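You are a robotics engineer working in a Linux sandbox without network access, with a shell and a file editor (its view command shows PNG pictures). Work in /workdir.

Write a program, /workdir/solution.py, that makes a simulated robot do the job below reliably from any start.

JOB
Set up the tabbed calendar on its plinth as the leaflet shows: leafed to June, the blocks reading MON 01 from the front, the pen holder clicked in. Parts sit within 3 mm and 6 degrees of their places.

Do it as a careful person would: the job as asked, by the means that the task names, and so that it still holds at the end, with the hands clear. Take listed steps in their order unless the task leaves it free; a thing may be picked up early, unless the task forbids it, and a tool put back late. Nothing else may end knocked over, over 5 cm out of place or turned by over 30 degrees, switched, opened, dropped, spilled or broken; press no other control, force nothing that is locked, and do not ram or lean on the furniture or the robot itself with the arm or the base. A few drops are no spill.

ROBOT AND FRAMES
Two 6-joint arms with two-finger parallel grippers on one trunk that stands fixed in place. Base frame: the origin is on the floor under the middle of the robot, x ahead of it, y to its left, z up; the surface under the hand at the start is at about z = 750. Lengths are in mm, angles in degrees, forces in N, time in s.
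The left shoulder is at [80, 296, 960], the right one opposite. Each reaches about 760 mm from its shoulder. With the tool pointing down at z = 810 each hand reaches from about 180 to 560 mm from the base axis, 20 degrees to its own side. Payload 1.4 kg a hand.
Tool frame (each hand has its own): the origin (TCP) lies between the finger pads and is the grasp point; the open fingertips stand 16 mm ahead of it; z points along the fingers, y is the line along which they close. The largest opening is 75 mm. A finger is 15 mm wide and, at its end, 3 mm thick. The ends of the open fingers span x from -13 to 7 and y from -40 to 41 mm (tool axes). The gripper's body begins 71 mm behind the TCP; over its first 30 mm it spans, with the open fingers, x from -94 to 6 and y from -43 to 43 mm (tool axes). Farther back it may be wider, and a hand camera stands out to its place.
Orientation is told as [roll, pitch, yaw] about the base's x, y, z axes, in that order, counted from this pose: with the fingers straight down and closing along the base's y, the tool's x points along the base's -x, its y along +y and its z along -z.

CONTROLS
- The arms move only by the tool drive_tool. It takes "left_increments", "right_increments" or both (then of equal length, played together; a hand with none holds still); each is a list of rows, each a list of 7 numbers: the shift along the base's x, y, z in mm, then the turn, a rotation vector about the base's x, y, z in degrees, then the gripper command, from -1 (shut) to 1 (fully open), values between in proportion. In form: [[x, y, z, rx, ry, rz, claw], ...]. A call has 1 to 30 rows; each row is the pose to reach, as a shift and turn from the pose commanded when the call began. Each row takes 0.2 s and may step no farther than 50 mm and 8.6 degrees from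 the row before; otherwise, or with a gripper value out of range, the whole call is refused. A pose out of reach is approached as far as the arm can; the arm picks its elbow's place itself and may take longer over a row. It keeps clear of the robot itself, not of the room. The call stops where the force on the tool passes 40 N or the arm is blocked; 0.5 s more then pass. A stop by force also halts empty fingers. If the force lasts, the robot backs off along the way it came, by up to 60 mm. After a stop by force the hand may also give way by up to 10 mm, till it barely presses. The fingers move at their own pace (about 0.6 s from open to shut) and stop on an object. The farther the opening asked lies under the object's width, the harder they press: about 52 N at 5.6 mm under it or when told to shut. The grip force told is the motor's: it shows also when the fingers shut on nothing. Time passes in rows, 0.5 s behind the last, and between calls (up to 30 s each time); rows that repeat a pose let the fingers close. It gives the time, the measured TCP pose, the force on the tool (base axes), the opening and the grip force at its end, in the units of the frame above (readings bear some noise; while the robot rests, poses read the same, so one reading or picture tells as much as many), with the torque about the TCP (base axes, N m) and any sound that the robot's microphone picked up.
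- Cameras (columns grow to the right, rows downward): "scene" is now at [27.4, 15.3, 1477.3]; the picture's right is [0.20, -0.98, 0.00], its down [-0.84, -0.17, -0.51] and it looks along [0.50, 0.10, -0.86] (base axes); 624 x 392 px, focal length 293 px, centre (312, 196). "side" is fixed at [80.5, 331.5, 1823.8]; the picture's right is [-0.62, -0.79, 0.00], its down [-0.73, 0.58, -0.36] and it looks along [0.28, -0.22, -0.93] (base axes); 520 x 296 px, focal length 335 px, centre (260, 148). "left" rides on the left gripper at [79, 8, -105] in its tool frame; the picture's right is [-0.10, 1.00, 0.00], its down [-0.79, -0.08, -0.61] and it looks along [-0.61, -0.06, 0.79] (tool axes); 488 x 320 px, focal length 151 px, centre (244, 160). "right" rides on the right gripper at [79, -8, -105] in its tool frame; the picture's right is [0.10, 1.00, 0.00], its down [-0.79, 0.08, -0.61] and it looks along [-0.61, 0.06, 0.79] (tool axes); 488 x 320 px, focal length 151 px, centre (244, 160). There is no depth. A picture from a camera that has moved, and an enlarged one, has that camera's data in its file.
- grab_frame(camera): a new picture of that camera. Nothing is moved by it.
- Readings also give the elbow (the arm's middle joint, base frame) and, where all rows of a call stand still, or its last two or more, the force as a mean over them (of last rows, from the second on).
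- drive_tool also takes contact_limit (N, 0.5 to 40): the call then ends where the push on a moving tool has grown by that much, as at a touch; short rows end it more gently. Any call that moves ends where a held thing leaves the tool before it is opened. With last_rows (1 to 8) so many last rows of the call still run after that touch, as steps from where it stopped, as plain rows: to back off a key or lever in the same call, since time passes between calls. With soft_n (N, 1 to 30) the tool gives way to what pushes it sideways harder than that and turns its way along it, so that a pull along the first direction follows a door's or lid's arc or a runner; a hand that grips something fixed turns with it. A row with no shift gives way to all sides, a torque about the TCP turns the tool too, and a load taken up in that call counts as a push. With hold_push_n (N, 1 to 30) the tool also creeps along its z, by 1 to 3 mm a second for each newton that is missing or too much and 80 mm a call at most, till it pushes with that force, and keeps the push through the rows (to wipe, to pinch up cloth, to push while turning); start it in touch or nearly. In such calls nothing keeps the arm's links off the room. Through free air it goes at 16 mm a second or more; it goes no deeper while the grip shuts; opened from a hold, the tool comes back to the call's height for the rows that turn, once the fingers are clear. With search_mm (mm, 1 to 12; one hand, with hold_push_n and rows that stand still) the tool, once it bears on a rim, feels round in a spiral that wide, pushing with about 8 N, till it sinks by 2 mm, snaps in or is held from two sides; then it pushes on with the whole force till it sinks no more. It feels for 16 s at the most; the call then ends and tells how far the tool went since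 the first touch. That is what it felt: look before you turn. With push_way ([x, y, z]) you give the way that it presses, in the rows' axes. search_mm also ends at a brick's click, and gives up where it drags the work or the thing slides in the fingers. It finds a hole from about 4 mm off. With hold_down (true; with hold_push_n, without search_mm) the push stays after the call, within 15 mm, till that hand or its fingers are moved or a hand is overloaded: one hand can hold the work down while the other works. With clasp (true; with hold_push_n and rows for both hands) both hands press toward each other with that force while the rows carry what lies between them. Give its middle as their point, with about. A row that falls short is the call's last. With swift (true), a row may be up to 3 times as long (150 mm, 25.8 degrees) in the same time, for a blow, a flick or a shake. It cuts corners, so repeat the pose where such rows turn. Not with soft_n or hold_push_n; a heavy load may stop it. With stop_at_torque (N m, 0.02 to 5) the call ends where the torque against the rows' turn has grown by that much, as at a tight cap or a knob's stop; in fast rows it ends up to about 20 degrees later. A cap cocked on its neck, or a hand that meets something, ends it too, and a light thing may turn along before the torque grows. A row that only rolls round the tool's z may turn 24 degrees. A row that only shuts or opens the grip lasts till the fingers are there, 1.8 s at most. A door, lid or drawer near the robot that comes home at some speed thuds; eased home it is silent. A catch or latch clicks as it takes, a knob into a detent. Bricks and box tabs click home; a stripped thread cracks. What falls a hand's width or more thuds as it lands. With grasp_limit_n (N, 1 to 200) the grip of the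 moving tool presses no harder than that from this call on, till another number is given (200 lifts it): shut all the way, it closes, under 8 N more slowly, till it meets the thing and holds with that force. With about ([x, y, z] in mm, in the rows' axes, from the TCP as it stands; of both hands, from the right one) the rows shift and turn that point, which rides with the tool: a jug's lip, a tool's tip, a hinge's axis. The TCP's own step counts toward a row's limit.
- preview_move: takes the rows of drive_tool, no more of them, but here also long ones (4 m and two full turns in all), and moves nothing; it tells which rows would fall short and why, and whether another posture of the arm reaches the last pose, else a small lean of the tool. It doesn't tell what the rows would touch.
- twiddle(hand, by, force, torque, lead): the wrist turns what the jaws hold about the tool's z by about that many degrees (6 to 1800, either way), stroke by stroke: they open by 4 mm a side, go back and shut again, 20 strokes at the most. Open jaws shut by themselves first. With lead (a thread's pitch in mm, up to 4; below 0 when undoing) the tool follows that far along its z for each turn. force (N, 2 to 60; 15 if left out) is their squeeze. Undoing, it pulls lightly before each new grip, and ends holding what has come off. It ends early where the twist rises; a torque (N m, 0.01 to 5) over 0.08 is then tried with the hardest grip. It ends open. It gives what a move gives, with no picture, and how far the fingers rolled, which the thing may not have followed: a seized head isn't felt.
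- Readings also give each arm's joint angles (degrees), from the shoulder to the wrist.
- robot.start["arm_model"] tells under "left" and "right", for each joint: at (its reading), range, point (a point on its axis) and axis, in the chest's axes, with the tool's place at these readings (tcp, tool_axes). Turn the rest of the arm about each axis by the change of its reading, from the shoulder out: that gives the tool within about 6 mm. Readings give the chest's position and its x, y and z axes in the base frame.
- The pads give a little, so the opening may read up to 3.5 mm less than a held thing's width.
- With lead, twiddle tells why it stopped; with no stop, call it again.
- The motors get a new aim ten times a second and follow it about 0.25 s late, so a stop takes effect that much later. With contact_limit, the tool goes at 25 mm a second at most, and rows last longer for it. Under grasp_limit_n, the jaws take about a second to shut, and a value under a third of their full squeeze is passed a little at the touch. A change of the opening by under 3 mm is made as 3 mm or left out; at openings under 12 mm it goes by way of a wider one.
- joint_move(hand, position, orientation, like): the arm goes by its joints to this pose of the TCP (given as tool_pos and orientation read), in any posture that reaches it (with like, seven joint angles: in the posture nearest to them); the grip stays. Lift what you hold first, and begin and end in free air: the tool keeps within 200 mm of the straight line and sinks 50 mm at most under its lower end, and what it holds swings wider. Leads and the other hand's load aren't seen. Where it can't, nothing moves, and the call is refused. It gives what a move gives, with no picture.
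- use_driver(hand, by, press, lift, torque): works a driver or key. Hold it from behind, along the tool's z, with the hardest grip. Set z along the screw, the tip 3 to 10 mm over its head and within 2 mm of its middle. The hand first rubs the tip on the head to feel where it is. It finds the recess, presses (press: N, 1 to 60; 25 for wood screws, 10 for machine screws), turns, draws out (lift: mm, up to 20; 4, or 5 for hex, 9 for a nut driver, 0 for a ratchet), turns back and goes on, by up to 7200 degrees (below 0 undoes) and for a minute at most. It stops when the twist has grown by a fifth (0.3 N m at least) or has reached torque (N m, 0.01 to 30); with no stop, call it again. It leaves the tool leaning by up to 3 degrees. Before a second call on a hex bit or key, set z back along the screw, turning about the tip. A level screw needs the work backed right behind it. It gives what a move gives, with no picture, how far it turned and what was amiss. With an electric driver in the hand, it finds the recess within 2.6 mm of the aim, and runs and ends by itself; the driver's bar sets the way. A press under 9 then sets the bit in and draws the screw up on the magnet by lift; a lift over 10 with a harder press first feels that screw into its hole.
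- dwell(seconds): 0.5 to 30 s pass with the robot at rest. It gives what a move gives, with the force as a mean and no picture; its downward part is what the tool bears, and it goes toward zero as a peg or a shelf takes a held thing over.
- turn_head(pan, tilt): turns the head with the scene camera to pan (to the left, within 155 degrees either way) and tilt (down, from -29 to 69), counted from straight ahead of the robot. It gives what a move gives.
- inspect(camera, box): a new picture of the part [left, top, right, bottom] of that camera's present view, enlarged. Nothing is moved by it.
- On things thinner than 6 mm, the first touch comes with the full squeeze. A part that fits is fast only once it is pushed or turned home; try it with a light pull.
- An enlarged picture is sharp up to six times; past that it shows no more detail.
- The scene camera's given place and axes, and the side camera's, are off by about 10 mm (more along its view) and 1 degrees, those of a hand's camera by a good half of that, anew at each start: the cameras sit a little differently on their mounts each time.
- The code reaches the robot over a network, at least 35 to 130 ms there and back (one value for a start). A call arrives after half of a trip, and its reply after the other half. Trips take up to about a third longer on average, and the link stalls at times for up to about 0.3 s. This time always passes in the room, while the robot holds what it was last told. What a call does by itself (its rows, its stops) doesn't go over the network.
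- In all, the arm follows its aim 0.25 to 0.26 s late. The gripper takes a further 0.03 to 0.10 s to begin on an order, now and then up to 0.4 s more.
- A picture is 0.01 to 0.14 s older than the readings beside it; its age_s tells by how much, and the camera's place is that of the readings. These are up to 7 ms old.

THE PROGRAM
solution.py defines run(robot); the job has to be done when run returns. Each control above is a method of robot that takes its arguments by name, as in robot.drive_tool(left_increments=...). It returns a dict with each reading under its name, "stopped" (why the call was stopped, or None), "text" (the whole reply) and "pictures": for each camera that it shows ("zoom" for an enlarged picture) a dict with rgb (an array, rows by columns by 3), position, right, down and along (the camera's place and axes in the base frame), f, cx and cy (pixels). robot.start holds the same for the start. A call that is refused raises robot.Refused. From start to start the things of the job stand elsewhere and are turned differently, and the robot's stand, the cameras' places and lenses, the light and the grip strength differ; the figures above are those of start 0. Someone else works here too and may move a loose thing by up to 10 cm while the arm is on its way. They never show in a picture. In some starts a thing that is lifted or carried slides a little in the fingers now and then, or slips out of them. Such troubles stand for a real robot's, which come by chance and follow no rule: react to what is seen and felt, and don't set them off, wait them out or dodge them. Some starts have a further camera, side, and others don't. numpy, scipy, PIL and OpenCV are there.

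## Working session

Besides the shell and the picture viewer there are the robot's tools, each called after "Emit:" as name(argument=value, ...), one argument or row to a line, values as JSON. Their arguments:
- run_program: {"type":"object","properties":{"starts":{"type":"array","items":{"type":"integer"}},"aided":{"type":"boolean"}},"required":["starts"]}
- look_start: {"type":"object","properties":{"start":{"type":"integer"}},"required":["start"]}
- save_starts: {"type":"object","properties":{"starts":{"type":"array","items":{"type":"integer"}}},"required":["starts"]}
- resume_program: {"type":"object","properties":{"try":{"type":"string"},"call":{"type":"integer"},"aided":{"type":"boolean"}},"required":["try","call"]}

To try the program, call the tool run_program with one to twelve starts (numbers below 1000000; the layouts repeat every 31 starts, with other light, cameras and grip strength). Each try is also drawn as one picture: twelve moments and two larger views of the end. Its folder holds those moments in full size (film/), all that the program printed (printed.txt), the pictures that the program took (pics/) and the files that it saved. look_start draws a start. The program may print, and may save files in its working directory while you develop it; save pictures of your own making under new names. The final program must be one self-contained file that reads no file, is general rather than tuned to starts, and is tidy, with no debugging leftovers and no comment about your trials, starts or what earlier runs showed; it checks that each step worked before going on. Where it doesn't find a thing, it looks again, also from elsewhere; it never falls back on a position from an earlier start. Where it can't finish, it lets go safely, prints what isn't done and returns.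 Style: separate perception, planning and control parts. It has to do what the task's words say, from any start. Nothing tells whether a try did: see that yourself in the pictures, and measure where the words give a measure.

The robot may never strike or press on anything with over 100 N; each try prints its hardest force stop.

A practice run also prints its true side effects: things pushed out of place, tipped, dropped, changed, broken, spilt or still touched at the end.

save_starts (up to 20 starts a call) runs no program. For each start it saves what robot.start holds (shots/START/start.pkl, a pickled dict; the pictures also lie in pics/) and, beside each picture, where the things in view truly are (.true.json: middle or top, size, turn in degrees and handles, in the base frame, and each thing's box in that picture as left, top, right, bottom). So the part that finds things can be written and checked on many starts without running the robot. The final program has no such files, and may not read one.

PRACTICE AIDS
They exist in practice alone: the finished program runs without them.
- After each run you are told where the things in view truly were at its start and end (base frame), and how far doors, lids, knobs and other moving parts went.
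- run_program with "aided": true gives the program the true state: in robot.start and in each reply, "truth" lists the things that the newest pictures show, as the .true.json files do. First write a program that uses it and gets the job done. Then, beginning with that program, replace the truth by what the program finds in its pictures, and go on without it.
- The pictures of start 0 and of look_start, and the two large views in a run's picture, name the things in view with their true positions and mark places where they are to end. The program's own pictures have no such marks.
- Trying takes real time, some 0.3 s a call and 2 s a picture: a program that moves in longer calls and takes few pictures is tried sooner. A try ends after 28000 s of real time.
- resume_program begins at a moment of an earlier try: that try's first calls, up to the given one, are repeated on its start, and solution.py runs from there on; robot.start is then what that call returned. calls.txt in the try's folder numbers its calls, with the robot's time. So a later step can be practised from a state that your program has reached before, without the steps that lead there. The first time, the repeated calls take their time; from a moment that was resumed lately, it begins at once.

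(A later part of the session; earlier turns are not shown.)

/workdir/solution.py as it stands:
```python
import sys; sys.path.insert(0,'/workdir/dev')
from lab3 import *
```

```bash
cd /workdir; cat /tmp/runs/mock/log.txt | grep '##' | head -60; (time ./py dev/mock.py 1 2 3 5 12 15) 2>&1 | tail -30
```

```text
## is_ready False  call 2 t 3.4 
## get_ready None  call 27 t 39.8 
## is_ready True  call 27 t 39.8 
## plinth_faces_front True  call 27 t 39.8 
## calendar_stands False  call 27 t 39.8 
## stand_calendar None  call 65 t 92.0 
## calendar_stands True [ 1.8  0.8 -0. ] m0 call 69 t 100.6 
## shows_june False [ 1.8  0.8 -0. ] m0 call 70 t 100.6 
## turn_leaf None  call 78 t 115.2 
## shows_june False [ 1.8  0.8 -0. ] m1 call 80 t 119.0 
## turn_leaf None  call 88 t 132.4 
## shows_june False [ 1.8  0.8 -0. ] m2 call 90 t 135.8 
## turn_leaf None  call 98 t 150.4 
## shows_june False [ 1.8  0.8 -0. ] m3 call 100 t 154.2 
## turn_leaf None  call 108 t 167.8 
## shows_june False [ 1.8  0.8 -0. ] m4 call 110 t 171.2 
## turn_leaf None  call 118 t 185.4 
## shows_june True [-3.  0. -0.] m5 call 120 t 189.2 
## calendar_is_centred False [-3.  0. -0.] m5 call 121 t 189.2 
## nudge_calendar None  call 129 t 199.8 
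## calendar_is_centred True [-0.  0. -0.] m5 call 130 t 199.8 
## is_seated_weekday False [336.6 -19.6 -12.3   0.    0.   87. ] call 130 t 199.8 
## seat_weekday None  call 147 t 221.2 
## is_seated_weekday False [332.6   4.4 -12.3   0.    0.  -60. ] call 148 t 224.2 
## seat_weekday None  call 169 t 247.4 
## is_seated_weekday True [ 0.  0. -0.  0.  0.  0.] call 170 t 250.2 
## is_seated_white False [371.7  13.4 -12.3   0.    0.  155. ] call 170 t 250.2 
## seat_white None  call 186 t 267.6 
## is_seated_white False [355.7   4.4 -12.3   0.    0.   90. ] call 187 t 270.4 
## seat_white None  call 207 t 292.6 
## is_seated_white True [-0.  0. -0.  0.  0.  0.] call 209 t 298.8 
## is_seated_red False [103.7 -83.6 -12.3   0.    0.   66. ] call 209 t 298.8 
## seat_red None  call 228 t 318.4 
## is_seated_red True [-0.  0. -0.  0.  0.  0.] call 230 t 324.4 
## is_seated_holder False [100.9 125.4  16.    0.    0.    0. ] call 230 t 324.4 
## seat_holder None  call 251 t 346.2 
## is_seated_holder True [  0.   0.   0.   0.   0. 180.] call 252 t 350.0 
## is_seated_pen False [158.9 124.4 -19.    0.    0.    0. ] call 252 t 350.0 
## seat_pen None  call 272 t 371.4 
## is_seated_pen True [  0.   0.   0.   0.   0. 105.] call 273 t 375.2 
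## shows_june True [-0.  0. -0.] m5 call 274 t 375.2 
## calendar_is_centred True [-0.  0. -0.] m5 call 275 t 375.2 
## is_seated_weekday True [ 0.  0. -0.  0.  0.  0.] call 275 t 375.2 
## is_seated_white True [-0.  0. -0.  0.  0.  0.] call 275 t 375.2 
## is_seated_red True [-0.  0. -0.  0.  0.  0.] call 275 t 375.2 
## is_seated_holder True [  0.   0.   0.   0.   0. 180.] call 275 t 375.2 
## is_seated_pen True [  0.   0.   0.   0.   0. 105.] call 275 t 375.2 
The calendar is set up.
mock 1 clock 330.2 calls 239 cpu 21
The calendar is set up.
mock 2 clock 383.2 calls 279 cpu 18
The calendar is set up.
mock 3 clock 350.8 calls 258 cpu 24
The calendar is set up.
mock 5 clock 355.4 calls 260 cpu 22
The calendar is set up.
mock 12 clock 411.4 calls 298 cpu 25
Trouble: there is no way to the pen holder.
Trouble: there is no way to the pen holder.
Trouble: there is no way to the pen holder.
Trouble: there is no way to the pen holder.
Trouble: there is no way to the pen holder.
Trouble: there is no way to the pen holder.
Trouble: there is no way to the pen holder.
The calendar is set up.
mock 15 clock 356.2 calls 273 cpu 49

real	2m40.297s
user	2m39.004s
sys	0m0.436s
```

```bash
cd /workdir; grep '##' /tmp/runs/mock/log.txt | tail -40
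```

```text
## shows_june True [-3. -0. -0.] m5 call 138 t 214.0 
## calendar_is_centred False [-3. -0. -0.] m5 call 139 t 214.0 
## nudge_calendar None  call 147 t 225.0 
## calendar_is_centred True [-0. -0. -0.] m5 call 148 t 225.0 
## is_seated_weekday False [353.6 -32.6 -12.3   0.   -0.    8. ] call 148 t 225.0 
## seat_weekday None  call 167 t 243.4 
## is_seated_weekday True [ 0. -0. -0.  0.  0.  0.] call 169 t 249.0 
## is_seated_white False [380.7 -47.6 -12.3   0.    0.  -98. ] call 169 t 249.0 
## seat_white None  call 189 t 269.8 
## is_seated_white True [ 0. -0. -0.  0.  0.  0.] call 191 t 275.0 
## is_seated_red False [ 221.7   51.4  -12.3    0.     0.  -107. ] call 191 t 275.0 
## seat_red None  call 211 t 296.6 
## is_seated_red True [ 0.  0. -0.  0.  0.  0.] call 213 t 301.6 
## is_seated_holder False [100.9 128.4  16.    0.    0.    0. ] call 213 t 301.6 
## TROUBLE seat_holder there is no way to the pen holder call 214 t 302.4 [0.0, 42.0]
## is_seated_holder False [100.9 128.4  16.    0.    0.    0. ] call 215 t 302.4 
## TROUBLE seat_holder there is no way to the pen holder call 216 t 303.2 [0.0, 42.0]
## is_seated_holder False [100.9 128.4  16.    0.    0.    0. ] call 217 t 303.2 
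## TROUBLE seat_holder there is no way to the pen holder call 218 t 304.0 [0.0, 42.0]
## is_seated_holder False [100.9 128.4  16.    0.    0.    0. ] call 219 t 304.0 
## TROUBLE seat_holder there is no way to the pen holder call 220 t 304.8 [0.0, 42.0]
## is_seated_holder False [100.9 128.4  16.    0.    0.    0. ] call 221 t 304.8 
## TROUBLE seat_holder there is no way to the pen holder call 222 t 305.6 [0.0, 42.0]
## is_seated_holder False [100.9 128.4  16.    0.    0.    0. ] call 223 t 305.6 
## TROUBLE seat_holder there is no way to the pen holder call 224 t 306.4 [0.0, 42.0]
## is_seated_holder False [100.9 128.4  16.    0.    0.    0. ] call 225 t 306.4 
## TROUBLE seat_holder there is no way to the pen holder call 226 t 307.2 [0.0, 42.0]
## is_seated_holder False [100.9 128.4  16.    0.    0.    0. ] call 227 t 307.2 
## is_seated_pen False [158.9 127.4 -19.    0.    0.    0. ] call 227 t 307.2 
## seat_pen None  call 248 t 331.0 
## is_seated_pen True [  0.  -0.   0.  -0.   0. 165.] call 249 t 334.0 
## shows_june True [-0. -0. -0.] m5 call 250 t 334.0 
## calendar_is_centred True [-0. -0. -0.] m5 call 251 t 334.0 
## is_seated_weekday True [ 0. -0. -0.  0.  0.  0.] call 251 t 334.0 
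## is_seated_white True [ 0. -0. -0.  0.  0.  0.] call 251 t 334.0 
## is_seated_red True [ 0.  0. -0.  0.  0.  0.] call 251 t 334.0 
## is_seated_holder False [100.9 128.4  16.    0.    0.    0. ] call 251 t 334.0 
## seat_holder None  call 271 t 352.4 
## is_seated_holder True [ 0. -0.  0.  0.  0.  0.] call 272 t 356.2 
## is_seated_pen True [  0.  -0.   0.  -0.   0. 165.] call 272 t 356.2 
```

Emit:
run_program(
  starts=[0,13],
  aided=true,
)

```text
start 0: the program ran to its end; ended at 1020 s after 805 calls; force stops 0; side effects: none; picture: runs/040_start0/film.png
truly, at the start (base frame, mm): calendar plinth middle [469.0, 116.0, 764.0], turned -90.0 degrees; date cube middle [420.0, -233.0, 770.0], turned 65.0 degrees; tabbed calendar middle [438.0, 453.0, 794.0], turned -90.0 degrees; weekday block middle [387.0, -141.0, 770.0], turned -3.0 degrees; date cube middle [323.0, -6.0, 770.0], turned -24.0 degrees; desk pen middle [540.0, -177.0, 827.0], turned -90.0 degrees; pen holder middle [541.0, -119.0, 807.0], turned -90.0 degrees; pen middle [440.0, -510.0, 755.0], turned -10.0 degrees; pen middle [400.0, -555.0, 755.0], turned 5.0 degrees; desk pad middle [441.0, 153.0, 752.0], turned -90.0 degrees; back board middle [426.0, 453.0, 792.0], turned to -0.0 degrees (shut 0.0, open 28.0); highlighter middle [420.0, -605.0, 759.0], turned -4.0 degrees; tabbed january leaf middle [447.0, 451.0, 798.0], turned to -0.0 degrees (shut 0.0, open 329.0); tabbed march leaf middle [447.0, 451.0, 798.0], turned to -0.0 degrees (shut 0.0, open 329.0); tabbed may leaf middle [447.0, 451.0, 797.0], turned to -0.0 degrees (shut 0.0, open 329.0); tabbed july leaf middle [448.0, 451.0, 797.0], turned to -0.0 degrees (shut 0.0, open 329.0)
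truly, at the end (base frame, mm): calendar plinth middle [384.0, -167.0, 763.0], turned -92.0 degrees; date cube middle [323.0, -143.0, 781.0], turned -91.0 degrees; tabbed calendar middle [388.0, -198.0, 859.0], turned -104.0 degrees; weekday block middle [324.0, -86.0, 782.0], turned -91.0 degrees; date cube middle [321.0, -184.0, 781.0], turned -91.0 degrees; desk pen middle [539.0, -177.0, 827.0], turned -89.0 degrees; pen holder middle [333.0, 175.0, 766.0], turned -177.0 degrees; pen middle [400.0, -555.0, 755.0], turned 5.0 degrees; memo block middle [466.0, 453.0, 773.0], turned -91.0 degrees; pen middle [440.0, -510.0, 755.0], turned -10.0 degrees; highlighter middle [420.0, -605.0, 759.0], turned -4.0 degrees; tabbed july leaf middle [388.0, -200.0, 869.0], turned to -0.0 degrees (shut 0.0, open 329.0); tabbed september leaf middle [388.0, -200.0, 869.0], turned to -0.0 degrees (shut 0.0, open 329.0); tabbed november leaf middle [389.0, -200.0, 870.0], turned to -0.0 degrees (shut 0.0, open 329.0); tabbed june leaf middle [388.0, -196.0, 869.0], turned to -0.0 degrees (shut 0.0, open 329.0); tabbed august leaf middle [389.0, -196.0, 869.0], turned to -0.0 degrees (shut 0.0, open 329.0)
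truly, parts that move: back board turns from 0 (shut) to 28 (open) degrees: -0 at the start, -0 to 28 on the way, 27.8 at the end; tabbed january leaf turns from 0 (shut) to 329 (open) degrees: -0 at the start, -0 to 332.2 on the way, 332.2 at the end; tabbed march leaf turns from 0 (shut) to 329 (open) degrees: -0 at the start, -0 to 332.3 on the way, 332.2 at the end; tabbed may leaf turns from 0 (shut) to 329 (open) degrees: -0 at the start, -0 to 332.3 on the way, 332.3 at the end; tabbed july leaf turns from 0 (shut) to 329 (open) degrees: -0 at the start, -0 to -0 on the way, -0 at the end; tabbed february leaf turns from 0 (shut) to 329 (open) degrees: -0 at the start, -0 to 332.2 on the way, 332.2 at the end; tabbed april leaf turns from 0 (shut) to 329 (open) degrees: -0 at the start, -0 to 332.3 on the way, 332.3 at the end; tabbed june leaf turns from 0 (shut) to 329 (open) degrees: -0 at the start, -0 to -0 on the way, -0 at the end
Trouble: the plinth is not where it was.
Trouble: the plinth is nowhere to be seen.
Trouble: the plinth is nowhere to be seen.
Trouble: the plinth is nowhere to be seen.
Trouble: the plinth is nowhere to be seen.
Trouble: the plinth is nowhere to be seen.
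Not done: seating the pen holder; seating the desk pen.

start 13: the program ran to its end; ended at 690 s after 599 calls; force stops 0; side effects: none; picture: runs/040_start13/film.png
truly, at the start (base frame, mm): calendar plinth middle [416.0, -88.0, 764.0], turned -90.0 degrees; date cube middle [418.0, -419.0, 770.0], turned 125.0 degrees; tabbed calendar middle [383.0, 250.0, 794.0], turned -90.0 degrees; weekday block middle [350.0, -368.0, 770.0], turned -169.0 degrees; date cube middle [479.0, -478.0, 770.0], turned 166.0 degrees; desk pen middle [487.0, -380.0, 827.0], turned -90.0 degrees; pen holder middle [488.0, -322.0, 807.0], turned -90.0 degrees; desk pad middle [388.0, -50.0, 752.0], turned -90.0 degrees; back board middle [372.0, 250.0, 792.0], turned to -0.0 degrees (shut 0.0, open 28.0); tabbed january leaf middle [392.0, 248.0, 798.0], turned to -0.0 degrees (shut 0.0, open 329.0); tabbed march leaf middle [393.0, 248.0, 798.0], turned to -0.0 degrees (shut 0.0, open 329.0); tabbed may leaf middle [393.0, 248.0, 797.0], turned to -0.0 degrees (shut 0.0, open 329.0); tabbed july leaf middle [393.0, 248.0, 797.0], turned to -0.0 degrees (shut 0.0, open 329.0); tabbed september leaf middle [394.0, 248.0, 796.0], turned to -0.0 degrees (shut 0.0, open 329.0); tabbed november leaf middle [394.0, 248.0, 796.0], turned to -0.0 degrees (shut 0.0, open 329.0); tabbed february leaf middle [392.0, 252.0, 798.0], turned to -0.0 degrees (shut 0.0, open 329.0)
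truly, at the end (base frame, mm): calendar plinth middle [416.0, -88.0, 764.0], turned -90.0 degrees; date cube middle [353.0, -65.0, 782.0], turned -90.0 degrees; tabbed calendar middle [427.0, -73.0, 855.0], turned -90.0 degrees; weekday block middle [354.0, -8.0, 782.0], turned -90.0 degrees; date cube middle [354.0, -107.0, 782.0], turned -90.0 degrees; desk pen middle [372.0, -244.0, 823.0], turned -78.0 degrees; pen holder middle [487.0, -322.0, 807.0], turned -93.0 degrees; drilled block middle [486.0, -350.0, 772.0], turned -93.0 degrees; pen middle [390.0, -710.0, 755.0], turned -10.0 degrees; memo block middle [401.0, 254.0, 773.0], turned -95.0 degrees; pen middle [350.0, -755.0, 755.0], turned 5.0 degrees; highlighter middle [370.0, -805.0, 759.0], turned -4.0 degrees
truly, parts that move: back board turns from 0 (shut) to 28 (open) degrees: -0 at the start, -0 to 28 on the way, 28 at the end; tabbed january leaf turns from 0 (shut) to 329 (open) degrees: -0 at the start, -0 to 329.6 on the way, 329.2 at the end; tabbed march leaf turns from 0 (shut) to 329 (open) degrees: -0 at the start, -0 to 329.2 on the way, 329.2 at the end; tabbed may leaf turns from 0 (shut) to 329 (open) degrees: -0 at the start, -0 to 329.2 on the way, 329.2 at the end; tabbed july leaf turns from 0 (shut) to 329 (open) degrees: -0 at the start, -0 to -0 on the way, -0 at the end; tabbed september leaf turns from 0 (shut) to 329 (open) degrees: -0 at the start, -0 to -0 on the way, -0 at the end; tabbed november leaf turns from 0 (shut) to 329 (open) degrees: -0 at the start, -0 to -0 on the way, -0 at the end; tabbed february leaf turns from 0 (shut) to 329 (open) degrees: -0 at the start, -0 to 329.6 on the way, 329.2 at the end
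Trouble: there is no way to the pen holder.
Trouble: there is no way to the pen holder.
Trouble: there is no way to the pen holder.
Trouble: there is no way to the pen holder.
Trouble: there is no way to the pen holder.
Trouble: there is no way to the pen holder.
Trouble: there is no way to the pen holder.
Trouble: the desk pen is nowhere to be seen.
Trouble: the desk pen is not where it was.
Trouble: the desk pen is not where it was.
Trouble: the desk pen is not where it was.
Trouble: the fingers missed the desk pen.
Trouble: the pen holder is not where it was.
Trouble: the pen holder is not where it was.
Trouble: the desk pen is not where it was.
Trouble: the desk pen is not where it was.
Not done: centring the calendar; seating the weekday block; seating the pen holder; seating the desk pen.
```

```bash
cd /workdir; grep -E '##|HALT' runs/040_start0/log.txt | cut -c1-220
```

```text
## is_ready False  call 2 t 3.4 
## get_ready None  call 49 t 56.5 
## is_ready True  call 49 t 56.5 
## plinth_faces_front True  call 50 t 56.5 
## calendar_stands False  call 50 t 56.5 
## stand_calendar None  call 109 t 133.2 
## calendar_stands True [1.8 2.7 0. ] m0 call 113 t 142.0 cale[ 2.6  3.7 -0.8] 0/77
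## shows_june False [1.8 2.7 0. ] m0 call 114 t 142.0 cale[ 2.6  3.7 -0.8] 0/77
## turn_leaf None  call 123 t 159.4 
## shows_june False [1.2 1.7 0. ] m1 call 125 t 163.3 cale[ 1.6  2.7 -0.8] -1/77
## turn_leaf None  call 137 t 181.7 
## shows_june False [1.7 1.  0. ] m2 call 139 t 185.1 cale[ 1.6  2.7 -0.8] 0/77
## turn_leaf None  call 148 t 201.6 
## shows_june False [1.  0.5 0. ] m3 call 150 t 205.5 cale[ 1.6  1.7 -0.8] -1/76
## turn_leaf None  call 160 t 222.1 
## shows_june False [ 2.3 -0.6  0. ] m4 call 162 t 225.5 cale[ 2.6  0.7 -0.8] 0/76
## turn_leaf None  call 172 t 243.1 
## shows_june True [ 0.7 -0.5 -0. ] m5 call 174 t 247.0 cale[ 0.6 -0.3 -0.8] -1/76
## calendar_is_centred True [ 0.6 -0.4 -0. ] m5 call 175 t 247.0 cale[ 0.6 -0.3 -0.8] -1/76
## is_seated_weekday False [336.5 -19.1 -13.8   0.2   1.5  86.8] call 177 t 247.0 cale[ 0.6 -0.3 -0.8] -1/76
## seat_weekday None  call 199 t 279.4 
## is_seated_weekday False [332.  -31.3 -13.5  -1.5   0.1 -90.5] call 203 t 287.4 cale[ 0.6 -0.3 -0.8] -1/76
## seat_weekday None  call 235 t 325.1 
## is_seated_weekday True [ 1.  -0.3 -0.2 -1.6 -2.2  0.3] call 238 t 328.0 cale[ 0.6 -0.3 -0.8] -1/76 bloc[ 0.6  0.4 -0.3] 0/0
## is_seated_white False [371.5  14.9 -13.6   1.   -1.5 155.9] call 240 t 328.0 cale[ 0.6 -0.3 -0.8] -1/76 bloc[ 0.6  0.4 -0.3] 0/0
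## seat_white None  call 259 t 350.7 
## is_seated_white False [ 355.9    7.9  -13.5    0.9    0.8 -150.4] call 262 t 353.6 cale[ 0.6 -0.3 -0.8] -1/76 bloc[ 0.6  0.4 -0.3] 0/0
## seat_white None  call 288 t 384.8 
## is_seated_white False [-0.9  1.5  0.1  0.2  8.9 -2.5] call 292 t 390.9 cube[-0.3  1.4  2.7] -1/12 cale[ 0.6 -0.3 -0.8] -1/76 bloc[ 0.6  0.4 -0.3] 0/0
## seat_white None  call 318 t 419.9 
## is_seated_white False [ 0.3  1.7  0.  -0.1  4.7 -4.1] call 322 t 426.2 cube[-0.3  1.4  2.7] 0/12 cale[ 0.6 -0.3 -0.8] -1/76 bloc[ 0.6  0.4 -0.3] 0/0
## seat_white None  call 353 t 459.7 
## is_seated_white False [ 0.1  1.5  0.  -0.   5.6 -3.6] call 357 t 465.9 cube[-0.3  0.4  2.7] 0/12 cale[ 0.6 -0.3 -0.8] -1/76 bloc[ 0.6  0.4 -0.3] 0/0
## seat_white None  call 385 t 496.3 
## is_seated_white False [-0.9  1.7  0.1  0.2  9.1 -2.9] call 389 t 502.5 cube[-0.3  1.4  2.7] -1/12 cale[ 0.6 -0.3 -0.8] -1/76 bloc[ 0.6  0.4 -0.3] 0/0
## seat_white None  call 418 t 533.9 
## is_seated_white True [ 0.2 -0.4  0.1  0.2  0.4  0.2] call 422 t 539.7 cube[ 0.7  0.4 -0.3] 0/0 cale[ 0.6 -0.3 -0.8] -1/76 bloc[ 0.6  0.4 -0.3] 0/0
## is_seated_red False [104.3 -83.2 -13.1  -2.1   0.8  67.2] call 424 t 539.7 cube[ 0.7  0.4 -0.3] 0/0 cale[ 0.6 -0.3 -0.8] -1/76 bloc[ 0.6  0.4 -0.3] 0/0
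## seat_red None  call 455 t 572.7 
## is_seated_red False [-2.2  1.3  0.1 -1.4  3.4 -4.9] call 458 t 577.0 cube[ 0.7  0.4 -0.3] 0/0 cale[ 0.6 -0.3 -0.8] -1/76 bloc[ 0.6  0.4 -0.3] 0/0 cube[-2.3  0.4  2.7] 0/13
## seat_red None  call 485 t 606.4 
## is_seated_red True [ 0.6 -0.1 -0.  -2.5 -0.4  0.7] call 489 t 612.8 cube[ 0.7  0.4 -0.3] 0/0 cale[ 0.6 -0.3 -0.8] -1/76 bloc[ 0.6  0.4 -0.3] 0/0 cube[ 0.7  0.4 -0.3] 0/0
## is_seated_holder False [100.8 127.2  16.3   1.8  -0.1   0. ] call 492 t 612.8 cube[ 0.7  0.4 -0.3] 0/0 cale[ 0.6 -0.3 -0.8] -1/76 bloc[ 0.6  0.4 -0.3] 0/0 cube[ 0.7  0.4 -0.3] 0/0
## seat_holder None  call 523 t 651.7 
## is_seated_holder False [0.3 0.2 3.5 1.8 3.4 0. ] call 527 t 655.8 cube[ 0.7  0.4 -0.3] 0/0 cale[ 0.6 -0.3 -0.8] -1/76 bloc[ 0.6  0.4 -0.3] 0/0 cube[ 0.7  0.4 -0.3] 0/0 hold[1.9 0.4 1. ] 32/4
## seat_holder None  call 565 t 698.1 
## is_seated_holder False [ 0.2  0.1  3.7 -0.1 -3.7 -0. ] call 569 t 702.2 cube[-1.   0.1 -0.3] 0/0 cale[ 0.6 -0.7 -0.8] -1/76 bloc[-0.3  0.2 -0.3] 0/0 cube[ 0.2 -0.2 -0.3] 0/0 hold[-1.9 -0.3  1. ] 21/5
## TROUBLE seat_holder the plinth is not where it was call 583 t 719.1 [36.0, 17.3]
## TROUBLE is_seated_holder the plinth is nowhere to be seen call 622 t 775.7 [36.0, 17.3]
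## TROUBLE is_seated_holder the plinth is nowhere to be seen call 665 t 832.0 [36.0, 17.3]
## TROUBLE is_seated_holder the plinth is nowhere to be seen call 710 t 889.4 [36.0, 17.3]
## TROUBLE is_seated_holder the plinth is nowhere to be seen call 753 t 945.6 [36.0, 17.3]
## TROUBLE is_seated_holder the plinth is nowhere to be seen call 796 t 1002.4 [36.0, 17.3]
```

```bash
cd /workdir; grep -E '##|HALT' runs/040_start13/log.txt | cut -c1-220
```

```text
## is_ready False  call 2 t 4.3 
## get_ready None  call 47 t 52.4 
## is_ready True  call 47 t 52.4 
## plinth_faces_front True  call 48 t 52.4 
## calendar_stands False  call 48 t 52.4 
## stand_calendar None  call 103 t 123.5 
## calendar_stands True [1.  2.6 0. ] m0 call 106 t 130.9 cale[ 0.6  3.7 -0.8] 0/76
## shows_june False [1.  2.6 0. ] m0 call 107 t 130.9 cale[ 0.6  3.7 -0.8] 0/76
## turn_leaf None  call 119 t 149.4 
## shows_june False [-0.5  1.1  0. ] m1 call 121 t 153.0 cale[-1.4  1.7 -0.8] -1/76
## turn_leaf None  call 130 t 169.2 
## shows_june False [ 0.4 -0.3  0. ] m2 call 132 t 172.8 cale[-0.4  0.7 -0.8] 0/76
## turn_leaf None  call 140 t 187.7 
## shows_june False [-0.7 -0.1  0. ] m3 call 142 t 191.3 cale[-1.4  0.7 -0.8] -1/76
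## turn_leaf None  call 150 t 206.5 
## shows_june False [ 1.  -0.7  0. ] m4 call 152 t 210.1 cale[ 0.6 -0.3 -0.8] 0/76
## turn_leaf None  call 160 t 224.7 
## shows_june True [-0.4 -1.2  0. ] m5 call 162 t 228.2 cale[-1.4 -0.3 -0.8] 0/76
## calendar_is_centred True [-0.5 -1.3  0. ] m5 call 163 t 228.2 cale[-1.4 -0.3 -0.8] 0/76
## is_seated_weekday False [361.1  -3.3 -13.2  -0.5  -0.1 -79.3] call 165 t 228.2 cale[-1.4 -0.3 -0.8] 0/76
## seat_weekday None  call 190 t 254.8 
## is_seated_weekday False [ 0.3 -0.4 -0.  -3.2  4.   1.6] call 193 t 259.2 cale[-1.4 -0.3 -0.8] 0/76 bloc[ 0.6  0.4 -0.3] 0/0
## seat_weekday None  call 219 t 285.2 
## is_seated_weekday True [ 1.   0.3  0.1 -3.2  0.8  0.3] call 223 t 290.4 cale[-1.4 -0.3 -0.8] 0/76 bloc[ 0.6  0.4 -0.3] 0/0
## is_seated_white False [ 354.8   64.4  -12.6    1.9   -0.7 -145.1] call 225 t 290.4 cale[-1.4 -0.3 -0.8] 0/76 bloc[ 0.6  0.4 -0.3] 0/0
## seat_white None  call 255 t 323.3 
## is_seated_white True [ 0.7 -0.7  0.1  0.8 -0.6 -0.2] call 258 t 327.5 cube[-0.3 -0.6 -0.3] 0/0 cale[-1.4 -0.3 -0.8] 0/76 bloc[ 0.6  0.4 -0.3] 0/0
## is_seated_red False [ 373.   125.7  -12.8   -0.6   -0.3 -104.9] call 260 t 327.5 cube[-0.3 -0.6 -0.3] 0/0 cale[-1.4 -0.3 -0.8] 0/76 bloc[ 0.6  0.4 -0.3] 0/0
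## seat_red None  call 290 t 358.2 
## is_seated_red True [ 0.7 -0.5 -0.1 -2.9  0.4 -0.3] call 293 t 362.5 cube[-0.3 -0.6 -0.3] 0/0 cale[-1.4 -0.3 -0.8] 0/76 bloc[ 0.6  0.4 -0.3] 0/0 cube[ 0.7  0.4 -0.3] 0/0
## is_seated_holder False [101.6 126.6  16.6   1.7  -0.8   0.1] call 296 t 362.5 cube[-0.3 -0.6 -0.3] 0/0 cale[-1.4 -0.3 -0.8] 0/76 bloc[ 0.6  0.4 -0.3] 0/0 cube[ 0.7  0.4 -0.3] 0/0
## TROUBLE seat_holder there is no way to the pen holder call 297 t 367.1 [36.1, 42.1]
## is_seated_holder False [101.6 126.6  16.6   1.7  -0.8   0.1] call 301 t 367.1 cube[-0.3 -0.6 -0.3] 0/0 cale[-1.4 -0.3 -0.8] 0/76 bloc[ 0.6  0.4 -0.3] 0/0 cube[ 0.7  0.4 -0.3] 0/0
## TROUBLE seat_holder there is no way to the pen holder call 302 t 372.5 [36.1, 42.1]
## is_seated_holder False [101.7 126.6  16.5   1.6  -0.8   0.1] call 306 t 372.5 cube[-0.3 -0.6 -0.3] 0/0 cale[-1.4 -0.3 -0.8] 0/76 bloc[ 0.6  0.4 -0.3] 0/0 cube[ 0.7  0.4 -0.3] 0/0
## TROUBLE seat_holder there is no way to the pen holder call 307 t 378.2 [36.1, 42.1]
## is_seated_holder False [101.7 126.7  16.4   1.7  -0.8   0.1] call 311 t 378.2 cube[-0.3 -0.6 -0.3] 0/0 cale[-1.4 -0.3 -0.8] 0/76 bloc[ 0.6  0.4 -0.3] 0/0 cube[ 0.7  0.4 -0.3] 0/0
## TROUBLE seat_holder there is no way to the pen holder call 312 t 383.8 [36.1, 42.1]
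## is_seated_holder False [101.7 126.8  16.4   1.7  -0.8   0. ] call 316 t 383.8 cube[-0.3 -0.6 -0.3] 0/0 cale[-1.4 -0.3 -0.8] 0/76 bloc[ 0.6  0.4 -0.3] 0/0 cube[ 0.7  0.4 -0.3] 0/0
## TROUBLE seat_holder there is no way to the pen holder call 317 t 389.3 [36.1, 42.1]
## is_seated_holder False [101.8 126.8  16.3   1.6  -0.8   0. ] call 321 t 389.3 cube[-0.3 -0.6 -0.3] 0/0 cale[-1.4 -0.3 -0.8] 0/76 bloc[ 0.6  0.4 -0.3] 0/0 cube[ 0.7  0.4 -0.3] 0/0
## TROUBLE seat_holder there is no way to the pen holder call 322 t 394.9 [36.1, 42.1]
## is_seated_holder False [101.8 126.8  16.3   1.7  -0.8   0. ] call 326 t 394.9 cube[-0.3 -0.6 -0.3] 0/0 cale[-1.4 -0.3 -0.8] 0/76 bloc[ 0.6  0.4 -0.3] 0/0 cube[ 0.7  0.4 -0.3] 0/0
## TROUBLE seat_holder there is no way to the pen holder call 327 t 400.3 [36.1, 42.1]
## is_seated_holder False [101.9 126.9  16.2   1.6  -0.9   0. ] call 331 t 400.3 cube[-0.3 -0.6 -0.3] 0/0 cale[-1.4 -0.3 -0.8] 0/76 bloc[ 0.6  0.4 -0.3] 0/0 cube[ 0.7  0.4 -0.3] 0/0
## is_seated_pen False [158.7 127.1 -19.4   1.    1.    0. ] call 334 t 400.3 cube[-0.3 -0.6 -0.3] 0/0 cale[-1.4 -0.3 -0.8] 0/76 bloc[ 0.6  0.4 -0.3] 0/0 cube[ 0.7  0.4 -0.3] 0/0
## seat_pen None  call 357 t 431.3 
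## TROUBLE is_seated_pen the desk pen is nowhere to be seen call 391 t 473.2 [36.1, 29.9]
## is_seated_pen False [ 0.9 -0.9 -5.   4.6  4.3  0. ] call 395 t 473.2 cube[-0.3 -0.6 -0.3] 0/0 cale[-1.4 -0.3 -0.8] 0/76 bloc[ 0.6  0.4 -0.3] 0/0 cube[ 0.7  0.4 -0.3] 0/0 pen[ 21.9   9.4 -23. ] 12/25
## TROUBLE seat_pen the desk pen is not where it was call 399 t 481.1 [36.1, 33.8]
## is_seated_pen False [ 0.7 -0.7 -5.7  6.   3.6  0.1] call 408 t 487.5 cube[-0.3 -0.6 -0.3] 0/0 cale[-1.4 -0.3 -0.8] 0/76 bloc[ 0.6  0.4 -0.3] 0/0 cube[ 0.7  0.4 -0.3] 0/0 pen[ 21.9   9.4 -23. ] 12/25
## TROUBLE seat_pen the desk pen is not where it was call 412 t 495.4 [36.1, 33.8]
## is_seated_pen False [ 0.7 -0.9 -7.3  5.5  4.3  0. ] call 421 t 501.8 cube[-0.3 -0.6 -0.3] 0/0 cale[-1.4 -0.3 -0.8] 0/76 bloc[ 0.6  0.4 -0.3] 0/0 cube[ 0.7  0.4 -0.3] 0/0 pen[ 21.9   9.4 -23. ] 12/25
## TROUBLE seat_pen the desk pen is not where it was call 425 t 509.6 [36.1, 33.8]
## is_seated_pen False [ 1.5 -1.2 -0.8 -2.5 12.8 -0.4] call 434 t 516.2 cube[-0.3 -0.6 -0.3] 0/0 cale[-1.4 -0.3 -0.8] 0/76 bloc[ 0.6  0.4 -0.3] 0/0 cube[ 0.7  0.4 -0.3] 0/0 pen[ 21.9   9.4 -23. ] 12/25
## TROUBLE seat_pen the fingers missed the desk pen call 444 t 531.0 [36.1, 0.0]
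## is_seated_pen True [ 0.5 -0.6 -3.3  4.4  4.2  0. ] call 453 t 537.0 cube[-0.3 -0.6 -0.3] 0/0 cale[-1.4 -0.3 -0.8] 0/76 bloc[ 0.6  0.4 -0.3] 0/0 cube[ 0.7  0.4 -0.3] 0/0 pen[ 21.9   9.4 -23. ] 12/25
## shows_june True [-4.6 -0.6  0. ] m5 call 454 t 537.0 cube[-0.3 -0.6 -0.3] 0/0 cale[-1.4 -0.3 -0.8] 0/76 bloc[ 0.6  0.4 -0.3] 0/0 cube[ 0.7  0.4 -0.3] 0/0 pen[ 21.9   9.4 -23. ] 12/25
## calendar_is_centred False [-4.6 -0.6  0. ] m5 call 455 t 537.0 cube[-0.3 -0.6 -0.3] 0/0 cale[-1.4 -0.3 -0.8] 0/76 bloc[ 0.6  0.4 -0.3] 0/0 cube[ 0.7  0.4 -0.3] 0/0 pen[ 21.9   9.4 -23. ] 12/25
## nudge_calendar None  call 465 t 552.0 
## calendar_is_centred False [-2.1 -0.2  0. ] m5 call 466 t 552.0 cube[-0.3 -0.6 -0.3] 0/0 cale[ 1.6 -0.3 -0.8] 0/76 bloc[ 0.6  0.4 -0.3] 0/0 cube[ 0.7  0.4 -0.3] 0/0 pen[ 21.9   9.4 -23. ] 12/25
## nudge_calendar None  call 475 t 565.4 
## calendar_is_centred False [-1.3 -0.2  0. ] m5 call 476 t 565.4 cube[-0.3 -0.6 -0.3] 0/0 cale[ 2.6 -0.3 -0.8] 0/76 bloc[ 0.6  0.4 -0.3] 0/0 cube[ 0.7  0.4 -0.3] 0/0 pen[ 21.9   9.4 -23. ] 12/25
## is_seated_weekday False [-2.3  0.3 -0.  -4.7  0.5  0.1] call 478 t 565.4 cube[-0.3 -0.6 -0.3] 0/0 cale[ 2.6 -0.3 -0.8] 0/76 bloc[ 0.6  0.4 -0.3] 0/0 cube[ 0.7  0.4 -0.3] 0/0 pen[ 21.9   9.4 -23. ] 12/25
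## seat_weekday None  call 502 t 590.0 
## is_seated_weekday False [-2.   0.   0.1 -4.6 -0.7 -0.3] call 506 t 595.3 cube[-0.3 -0.6 -0.3] 0/0 cale[ 2.6 -0.3 -0.8] 0/76 bloc[ 0.6  0.4 -0.3] 0/0 cube[ 0.7  0.4 -0.3] 0/0 pen[ 21.9   9.4 -23. ] 12/25
## seat_weekday None  call 537 t 624.5 
## is_seated_weekday False [-3.9 -0.1 -0.1 -4.5 -1.1 -0.1] call 541 t 629.7 cube[-0.3 -0.6 -0.3] 0/0 cale[ 2.6 -0.3 -0.8] 0/76 bloc[-0.4  0.4 -0.3] 0/0 cube[ 0.7  0.4 -0.3] 0/0 pen[ 21.9   9.4 -23. ] 12/25
## is_seated_white True [-1.9 -0.5  0.1 -0.3 -2.8 -1.3] call 543 t 629.7 cube[-0.3 -0.6 -0.3] 0/0 cale[ 2.6 -0.3 -0.8] 0/76 bloc[-0.4  0.4 -0.3] 0/0 cube[ 0.7  0.4 -0.3] 0/0 pen[ 21.9   9.4 -23. ] 12/25
## is_seated_red True [-1.5 -0.3 -0.2 -4.2 -1.3 -0.9] call 545 t 629.7 cube[-0.3 -0.6 -0.3] 0/0 cale[ 2.6 -0.3 -0.8] 0/76 bloc[-0.4  0.4 -0.3] 0/0 cube[ 0.7  0.4 -0.3] 0/0 pen[ 21.9   9.4 -23. ] 12/25
## is_seated_holder False [102.3 124.1  18.   -0.6  -3.1  -3.8] call 548 t 629.7 cube[-0.3 -0.6 -0.3] 0/0 cale[ 2.6 -0.3 -0.8] 0/76 bloc[-0.4  0.4 -0.3] 0/0 cube[ 0.7  0.4 -0.3] 0/0 pen[ 21.9   9.4 -23. ] 12/25
## TROUBLE seat_holder the pen holder is not where it was call 551 t 639.2 [36.6, 42.6]
## is_seated_holder False [102.2 124.2  17.9  -0.3  -2.2  -3.8] call 560 t 646.5 cube[-0.3 -0.6 -0.3] 0/0 cale[ 2.6 -0.3 -0.8] 0/76 bloc[-0.4  0.4 -0.3] 0/0 cube[ 0.7  0.4 -0.3] 0/0 pen[ 21.9   9.4 -23. ] 12/25
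## TROUBLE seat_holder the pen holder is not where it was call 563 t 655.0 [36.6, 42.6]
## is_seated_holder False [102.3 124.1  18.1  -0.6  -3.2  -3.8] call 572 t 662.2 cube[-0.3 -0.6 -0.3] 0/0 cale[ 2.6 -0.3 -0.8] 0/76 bloc[-0.4  0.4 -0.3] 0/0 cube[ 0.7  0.4 -0.3] 0/0 pen[ 21.9   9.4 -23. ] 12/25
## is_seated_pen False [ 1.2 -0.7  2.5 -0.6  9.8 -0.3] call 575 t 662.2 cube[-0.3 -0.6 -0.3] 0/0 cale[ 2.6 -0.3 -0.8] 0/76 bloc[-0.4  0.4 -0.3] 0/0 cube[ 0.7  0.4 -0.3] 0/0 pen[ 21.9   9.4 -23. ] 12/25
## TROUBLE seat_pen the desk pen is not where it was call 578 t 670.3 [36.6, 33.6]
## is_seated_pen False [ 1.  -0.6  1.6 -1.  10.3 -0.3] call 587 t 676.3 cube[-0.3 -0.6 -0.3] 0/0 cale[ 2.6 -0.3 -0.8] 0/76 bloc[-0.4  0.4 -0.3] 0/0 cube[ 0.7  0.4 -0.3] 0/0 pen[ 21.9   9.4 -23. ] 12/25
## TROUBLE seat_pen the desk pen is not where it was call 590 t 683.9 [36.6, 33.6]
## is_seated_pen False [ 1.1 -0.6  2.1 -0.8 10.  -0.3] call 599 t 689.9 cube[-0.3 -0.6 -0.3] 0/0 cale[ 2.6 -0.3 -0.8] 0/76 bloc[-0.4  0.4 -0.3] 0/0 cube[ 0.7  0.4 -0.3] 0/0 pen[ 21.9   9.4 -23. ] 12/25
```

View /workdir/runs/040_start0/film.png

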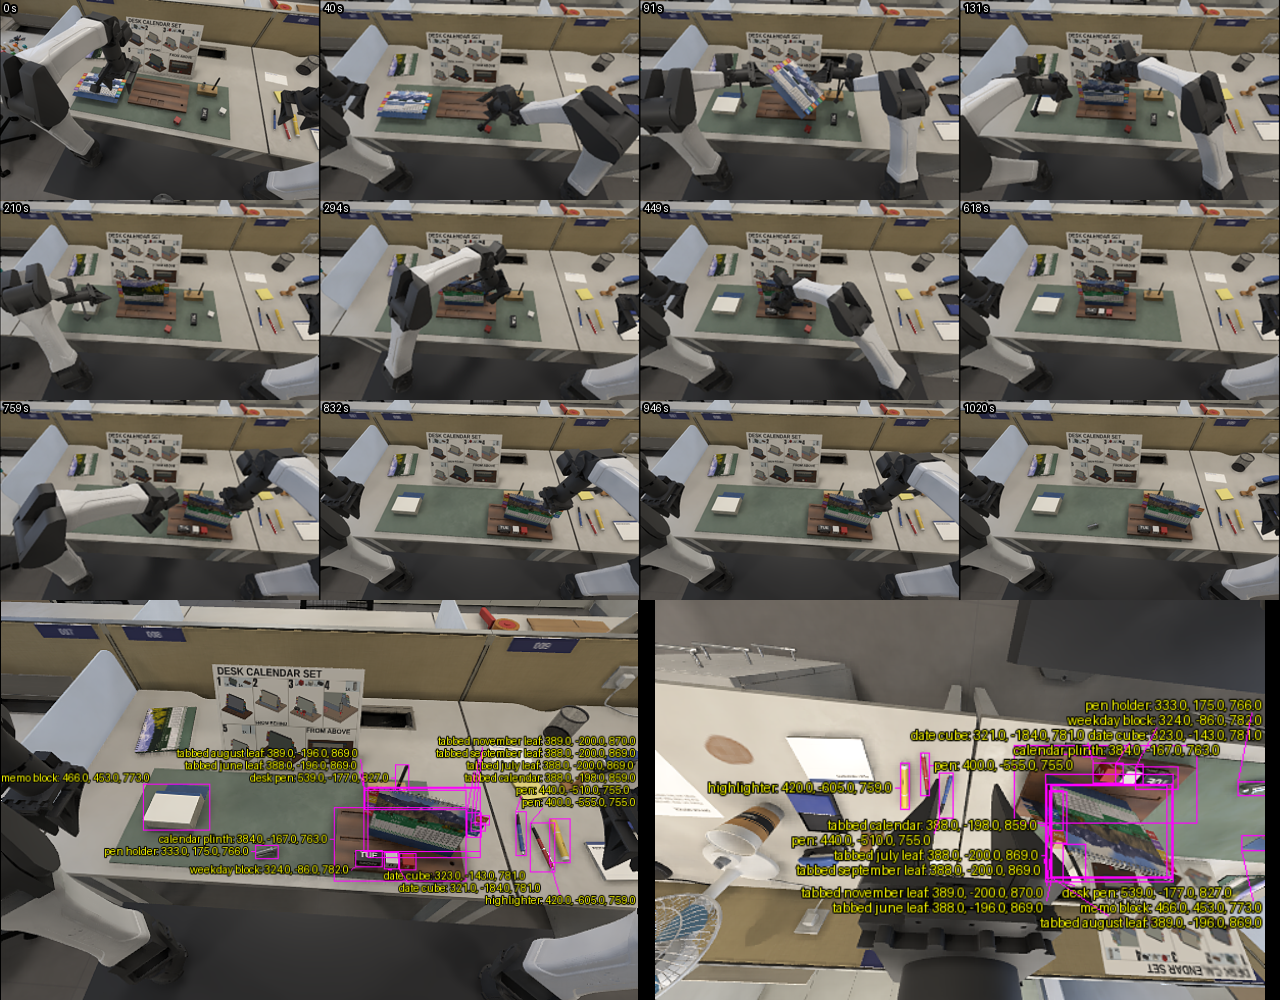

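```bash
cd /workdir; awk '($1>=262 && $1<=292) || /settled/ {if($1=="settled"){if(p)print}else{p=1;print}} $1>292&&$1!="settled"{exit}' runs/040_start0/trace.txt | cut -c1-200; sed -n '/call 262/,/call 292/p' runs/040_start0/log.txt | cut -c1-200
```

```text
263 355.3 r 1 take/open_to/send2 [237.4, -482.4, 1010.4] [-1.5, 0.2, 1.4] w 46.3 0.0 F [2.0, -0.7, -0.5]  
264 358.4 r 12 take/go/send2 [415.3, -206.0, 830.4] [0.6, -32.3, -59.7] w 46.3 0.0 F [-1.0, -0.6, 1.6]  
266 359.4 r 1 close_in/glide/send2 [406.1, -205.4, 810.0] [-1.4, -34.6, -58.6] w 46.3 0.0 F [-0.3, -0.3, 1.1]  
267 360.2 r 1 settle/settle/send2 [407.8, -206.5, 810.5] [-1.1, -34.6, -58.7] w 46.3 0.0 F [-1.8, -0.4, -0.1]  
   settled True [ 0.   0.8 -0.7 -0.2 -0.3 -0. ]
268 361.2 r 2 close_in/glide/send2 [408.2, -205.5, 785.2] [-0.8, -35.1, -59.0] w 46.3 0.1 F [2.5, 0.5, 0.9]  
   settled True [-0.3 -0.  -0.2  0.1  0.2  0.1]
269 362.2 r 1 take/open_to/send2 [407.3, -205.8, 783.2] [-0.7, -35.2, -59.0] w 29.2 52.2 F [0.4, 0.0, 3.0]  
270 363.6 r 4 take/glide/send2 [408.7, -207.2, 830.0] [-1.1, -35.1, -58.6] w 29.2 52.1 F [0.1, 0.8, -2.3]  
272 368.4 r 18 bring/go/send2 [407.6, -65.0, 908.6] [-0.1, -13.2, 12.2] w 29.2 51.8 F [-5.9, -4.3, -2.6]  
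273 372.6 r 18 bring/go/send2 [413.5, 122.8, 850.7] [-1.6, -31.4, 89.7] w 29.2 51.8 F [-6.9, -7.1, -0.1]  
274 373.4 r 1 bring/go/send2 [410.2, 133.0, 844.1] [-2.0, -31.8, 91.8] w 29.2 51.9 F [-1.7, -2.2, 0.5]  
275 374.2 r 1 settle/settle/send2 [410.2, 129.9, 841.4] [-2.1, -31.1, 91.5] w 29.2 52.0 F [3.0, 2.3, 0.1]  
   settled True [-0.2  1.2  0.6  0.6  0.   0.2]
278 375.9 r 4 bring/glide/send2 [408.7, 133.1, 807.0] [-2.0, -34.5, 91.5] w 29.2 52.3 F [0.7, 0.9, 0.9]  
279 376.7 r 1 settle/settle/send2 [408.7, 135.6, 808.6] [-2.2, -35.1, 91.9] w 29.2 51.7 F [5.1, 4.2, 0.0]  
   settled True [ 0.  -0.5 -0.6 -0.4  0.3 -0.1]
281 377.7 r 1 bring/glide/send2 [409.6, 134.8, 806.4] [-2.4, -35.1, 92.2] w 29.2 52.2 F [-2.8, -2.1, 1.3]  
282 378.5 r 1 settle/settle/send2 [408.2, 135.2, 803.6] [-2.1, -34.9, 92.1] w 29.2 52.4 F [0.3, -0.1, -0.4]  
283 379.3 r 1 settle/settle/send2 [408.9, 134.1, 803.6] [-1.8, -34.9, 91.4] w 29.2 52.1 F [-1.7, -0.7, -0.3]  
   settled True [ 0.4 -0.   0.4 -0.  -0.   0.2]
284 380.7 r 3 seat/glide/send2 [410.9, 136.6, 801.8] [-2.6, -35.7, 92.3] w 29.2 52.0 F [-6.6, -6.5, 2.9]  
285 381.5 r 1 seat/lean/send2 [410.8, 136.9, 801.8] [-2.6, -35.8, 92.3] w 29.2 52.1 F [-2.4, -3.1, 3.8]  
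286 382.3 r 1 leave/relax/send2 [410.6, 137.3, 802.5] [-2.6, -35.9, 92.4] w 29.2 51.9 F [-2.2, -2.4, 0.8]  
287 383.3 r 1 leave/open_to/send2 [410.9, 137.2, 802.8] [-2.6, -35.9, 92.3] w 36.2 0.1 F [0.1, 0.1, -0.2]  
288 384.8 r 4 leave/glide/send2 [411.6, 137.3, 847.2] [-2.8, -36.0, 92.4] w 36.2 0.1 F [3.6, 4.4, -1.6]  
289 389.5 r 18 park/go/send2 [335.4, -415.6, 1013.9] [-0.5, -8.1, 20.2] w 36.2 0.0 F [3.2, -1.9, 1.8]  
290 390.9 r 4 park/go/send2 [237.7, -484.1, 1014.0] [-1.6, 0.1, 0.9] w 36.2 0.0 F [2.1, -2.4, 1.6]  
## is_seated_white False [ 355.9    7.9  -13.5    0.9    0.8 -150.4] call 262 t 353.6 cale[ 0.6 -0.3 -0.8] -1/76 bloc[ 0.6  0.4 -0.3] 0/0
 [85] sight_block_white 0.89 31 [-4.8  0.   0.2 -2.6 -0.4 -0.1] sp [0.2 0.3 0.3]
 [86] measure_grip 0.8 11 [-1.7  0.2  1.3  0.1  2.2 -0.1] sp [0.4 0.2 0.5]
 [87] measure_grip 1.0 13 [ 1.2 -0.5 -1.7  0.   2.6 -0.1] sp [0.3 0.2 0.4]
 [88] sight_plinth_past_white 0.9 56 [-1.   2.8  1.2  0.5  0.2  0.1] sp [0.2 0.5 0.8]
 [89] sight_plinth_past_white 0.82 43 [ 0.6 -1.  -0.   0.1  0.   0. ] sp [0.2 0.4 0.4]
## seat_white None  call 288 t 384.8 
 [90] sight_large_plinth 0.67 59 [ 0.  -0.  -0.1  0.   0.   0. ] sp [0.2 0.1 0.2]
 [91] sight_block_white 0.95 18 [ 1.6  1.   0.   8.7 -0.2 -2.8] sp [0.4 0.4 0.6]
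## is_seated_white False [-0.9  1.5  0.1  0.2  8.9 -2.5] call 292 t 390.9 cube[-0.3  1.4  2.7] -1/12 cale[ 0.6 -0.3 -0.8] -1/76 bloc[ 0.6  0.4 -0.3] 0/0
```

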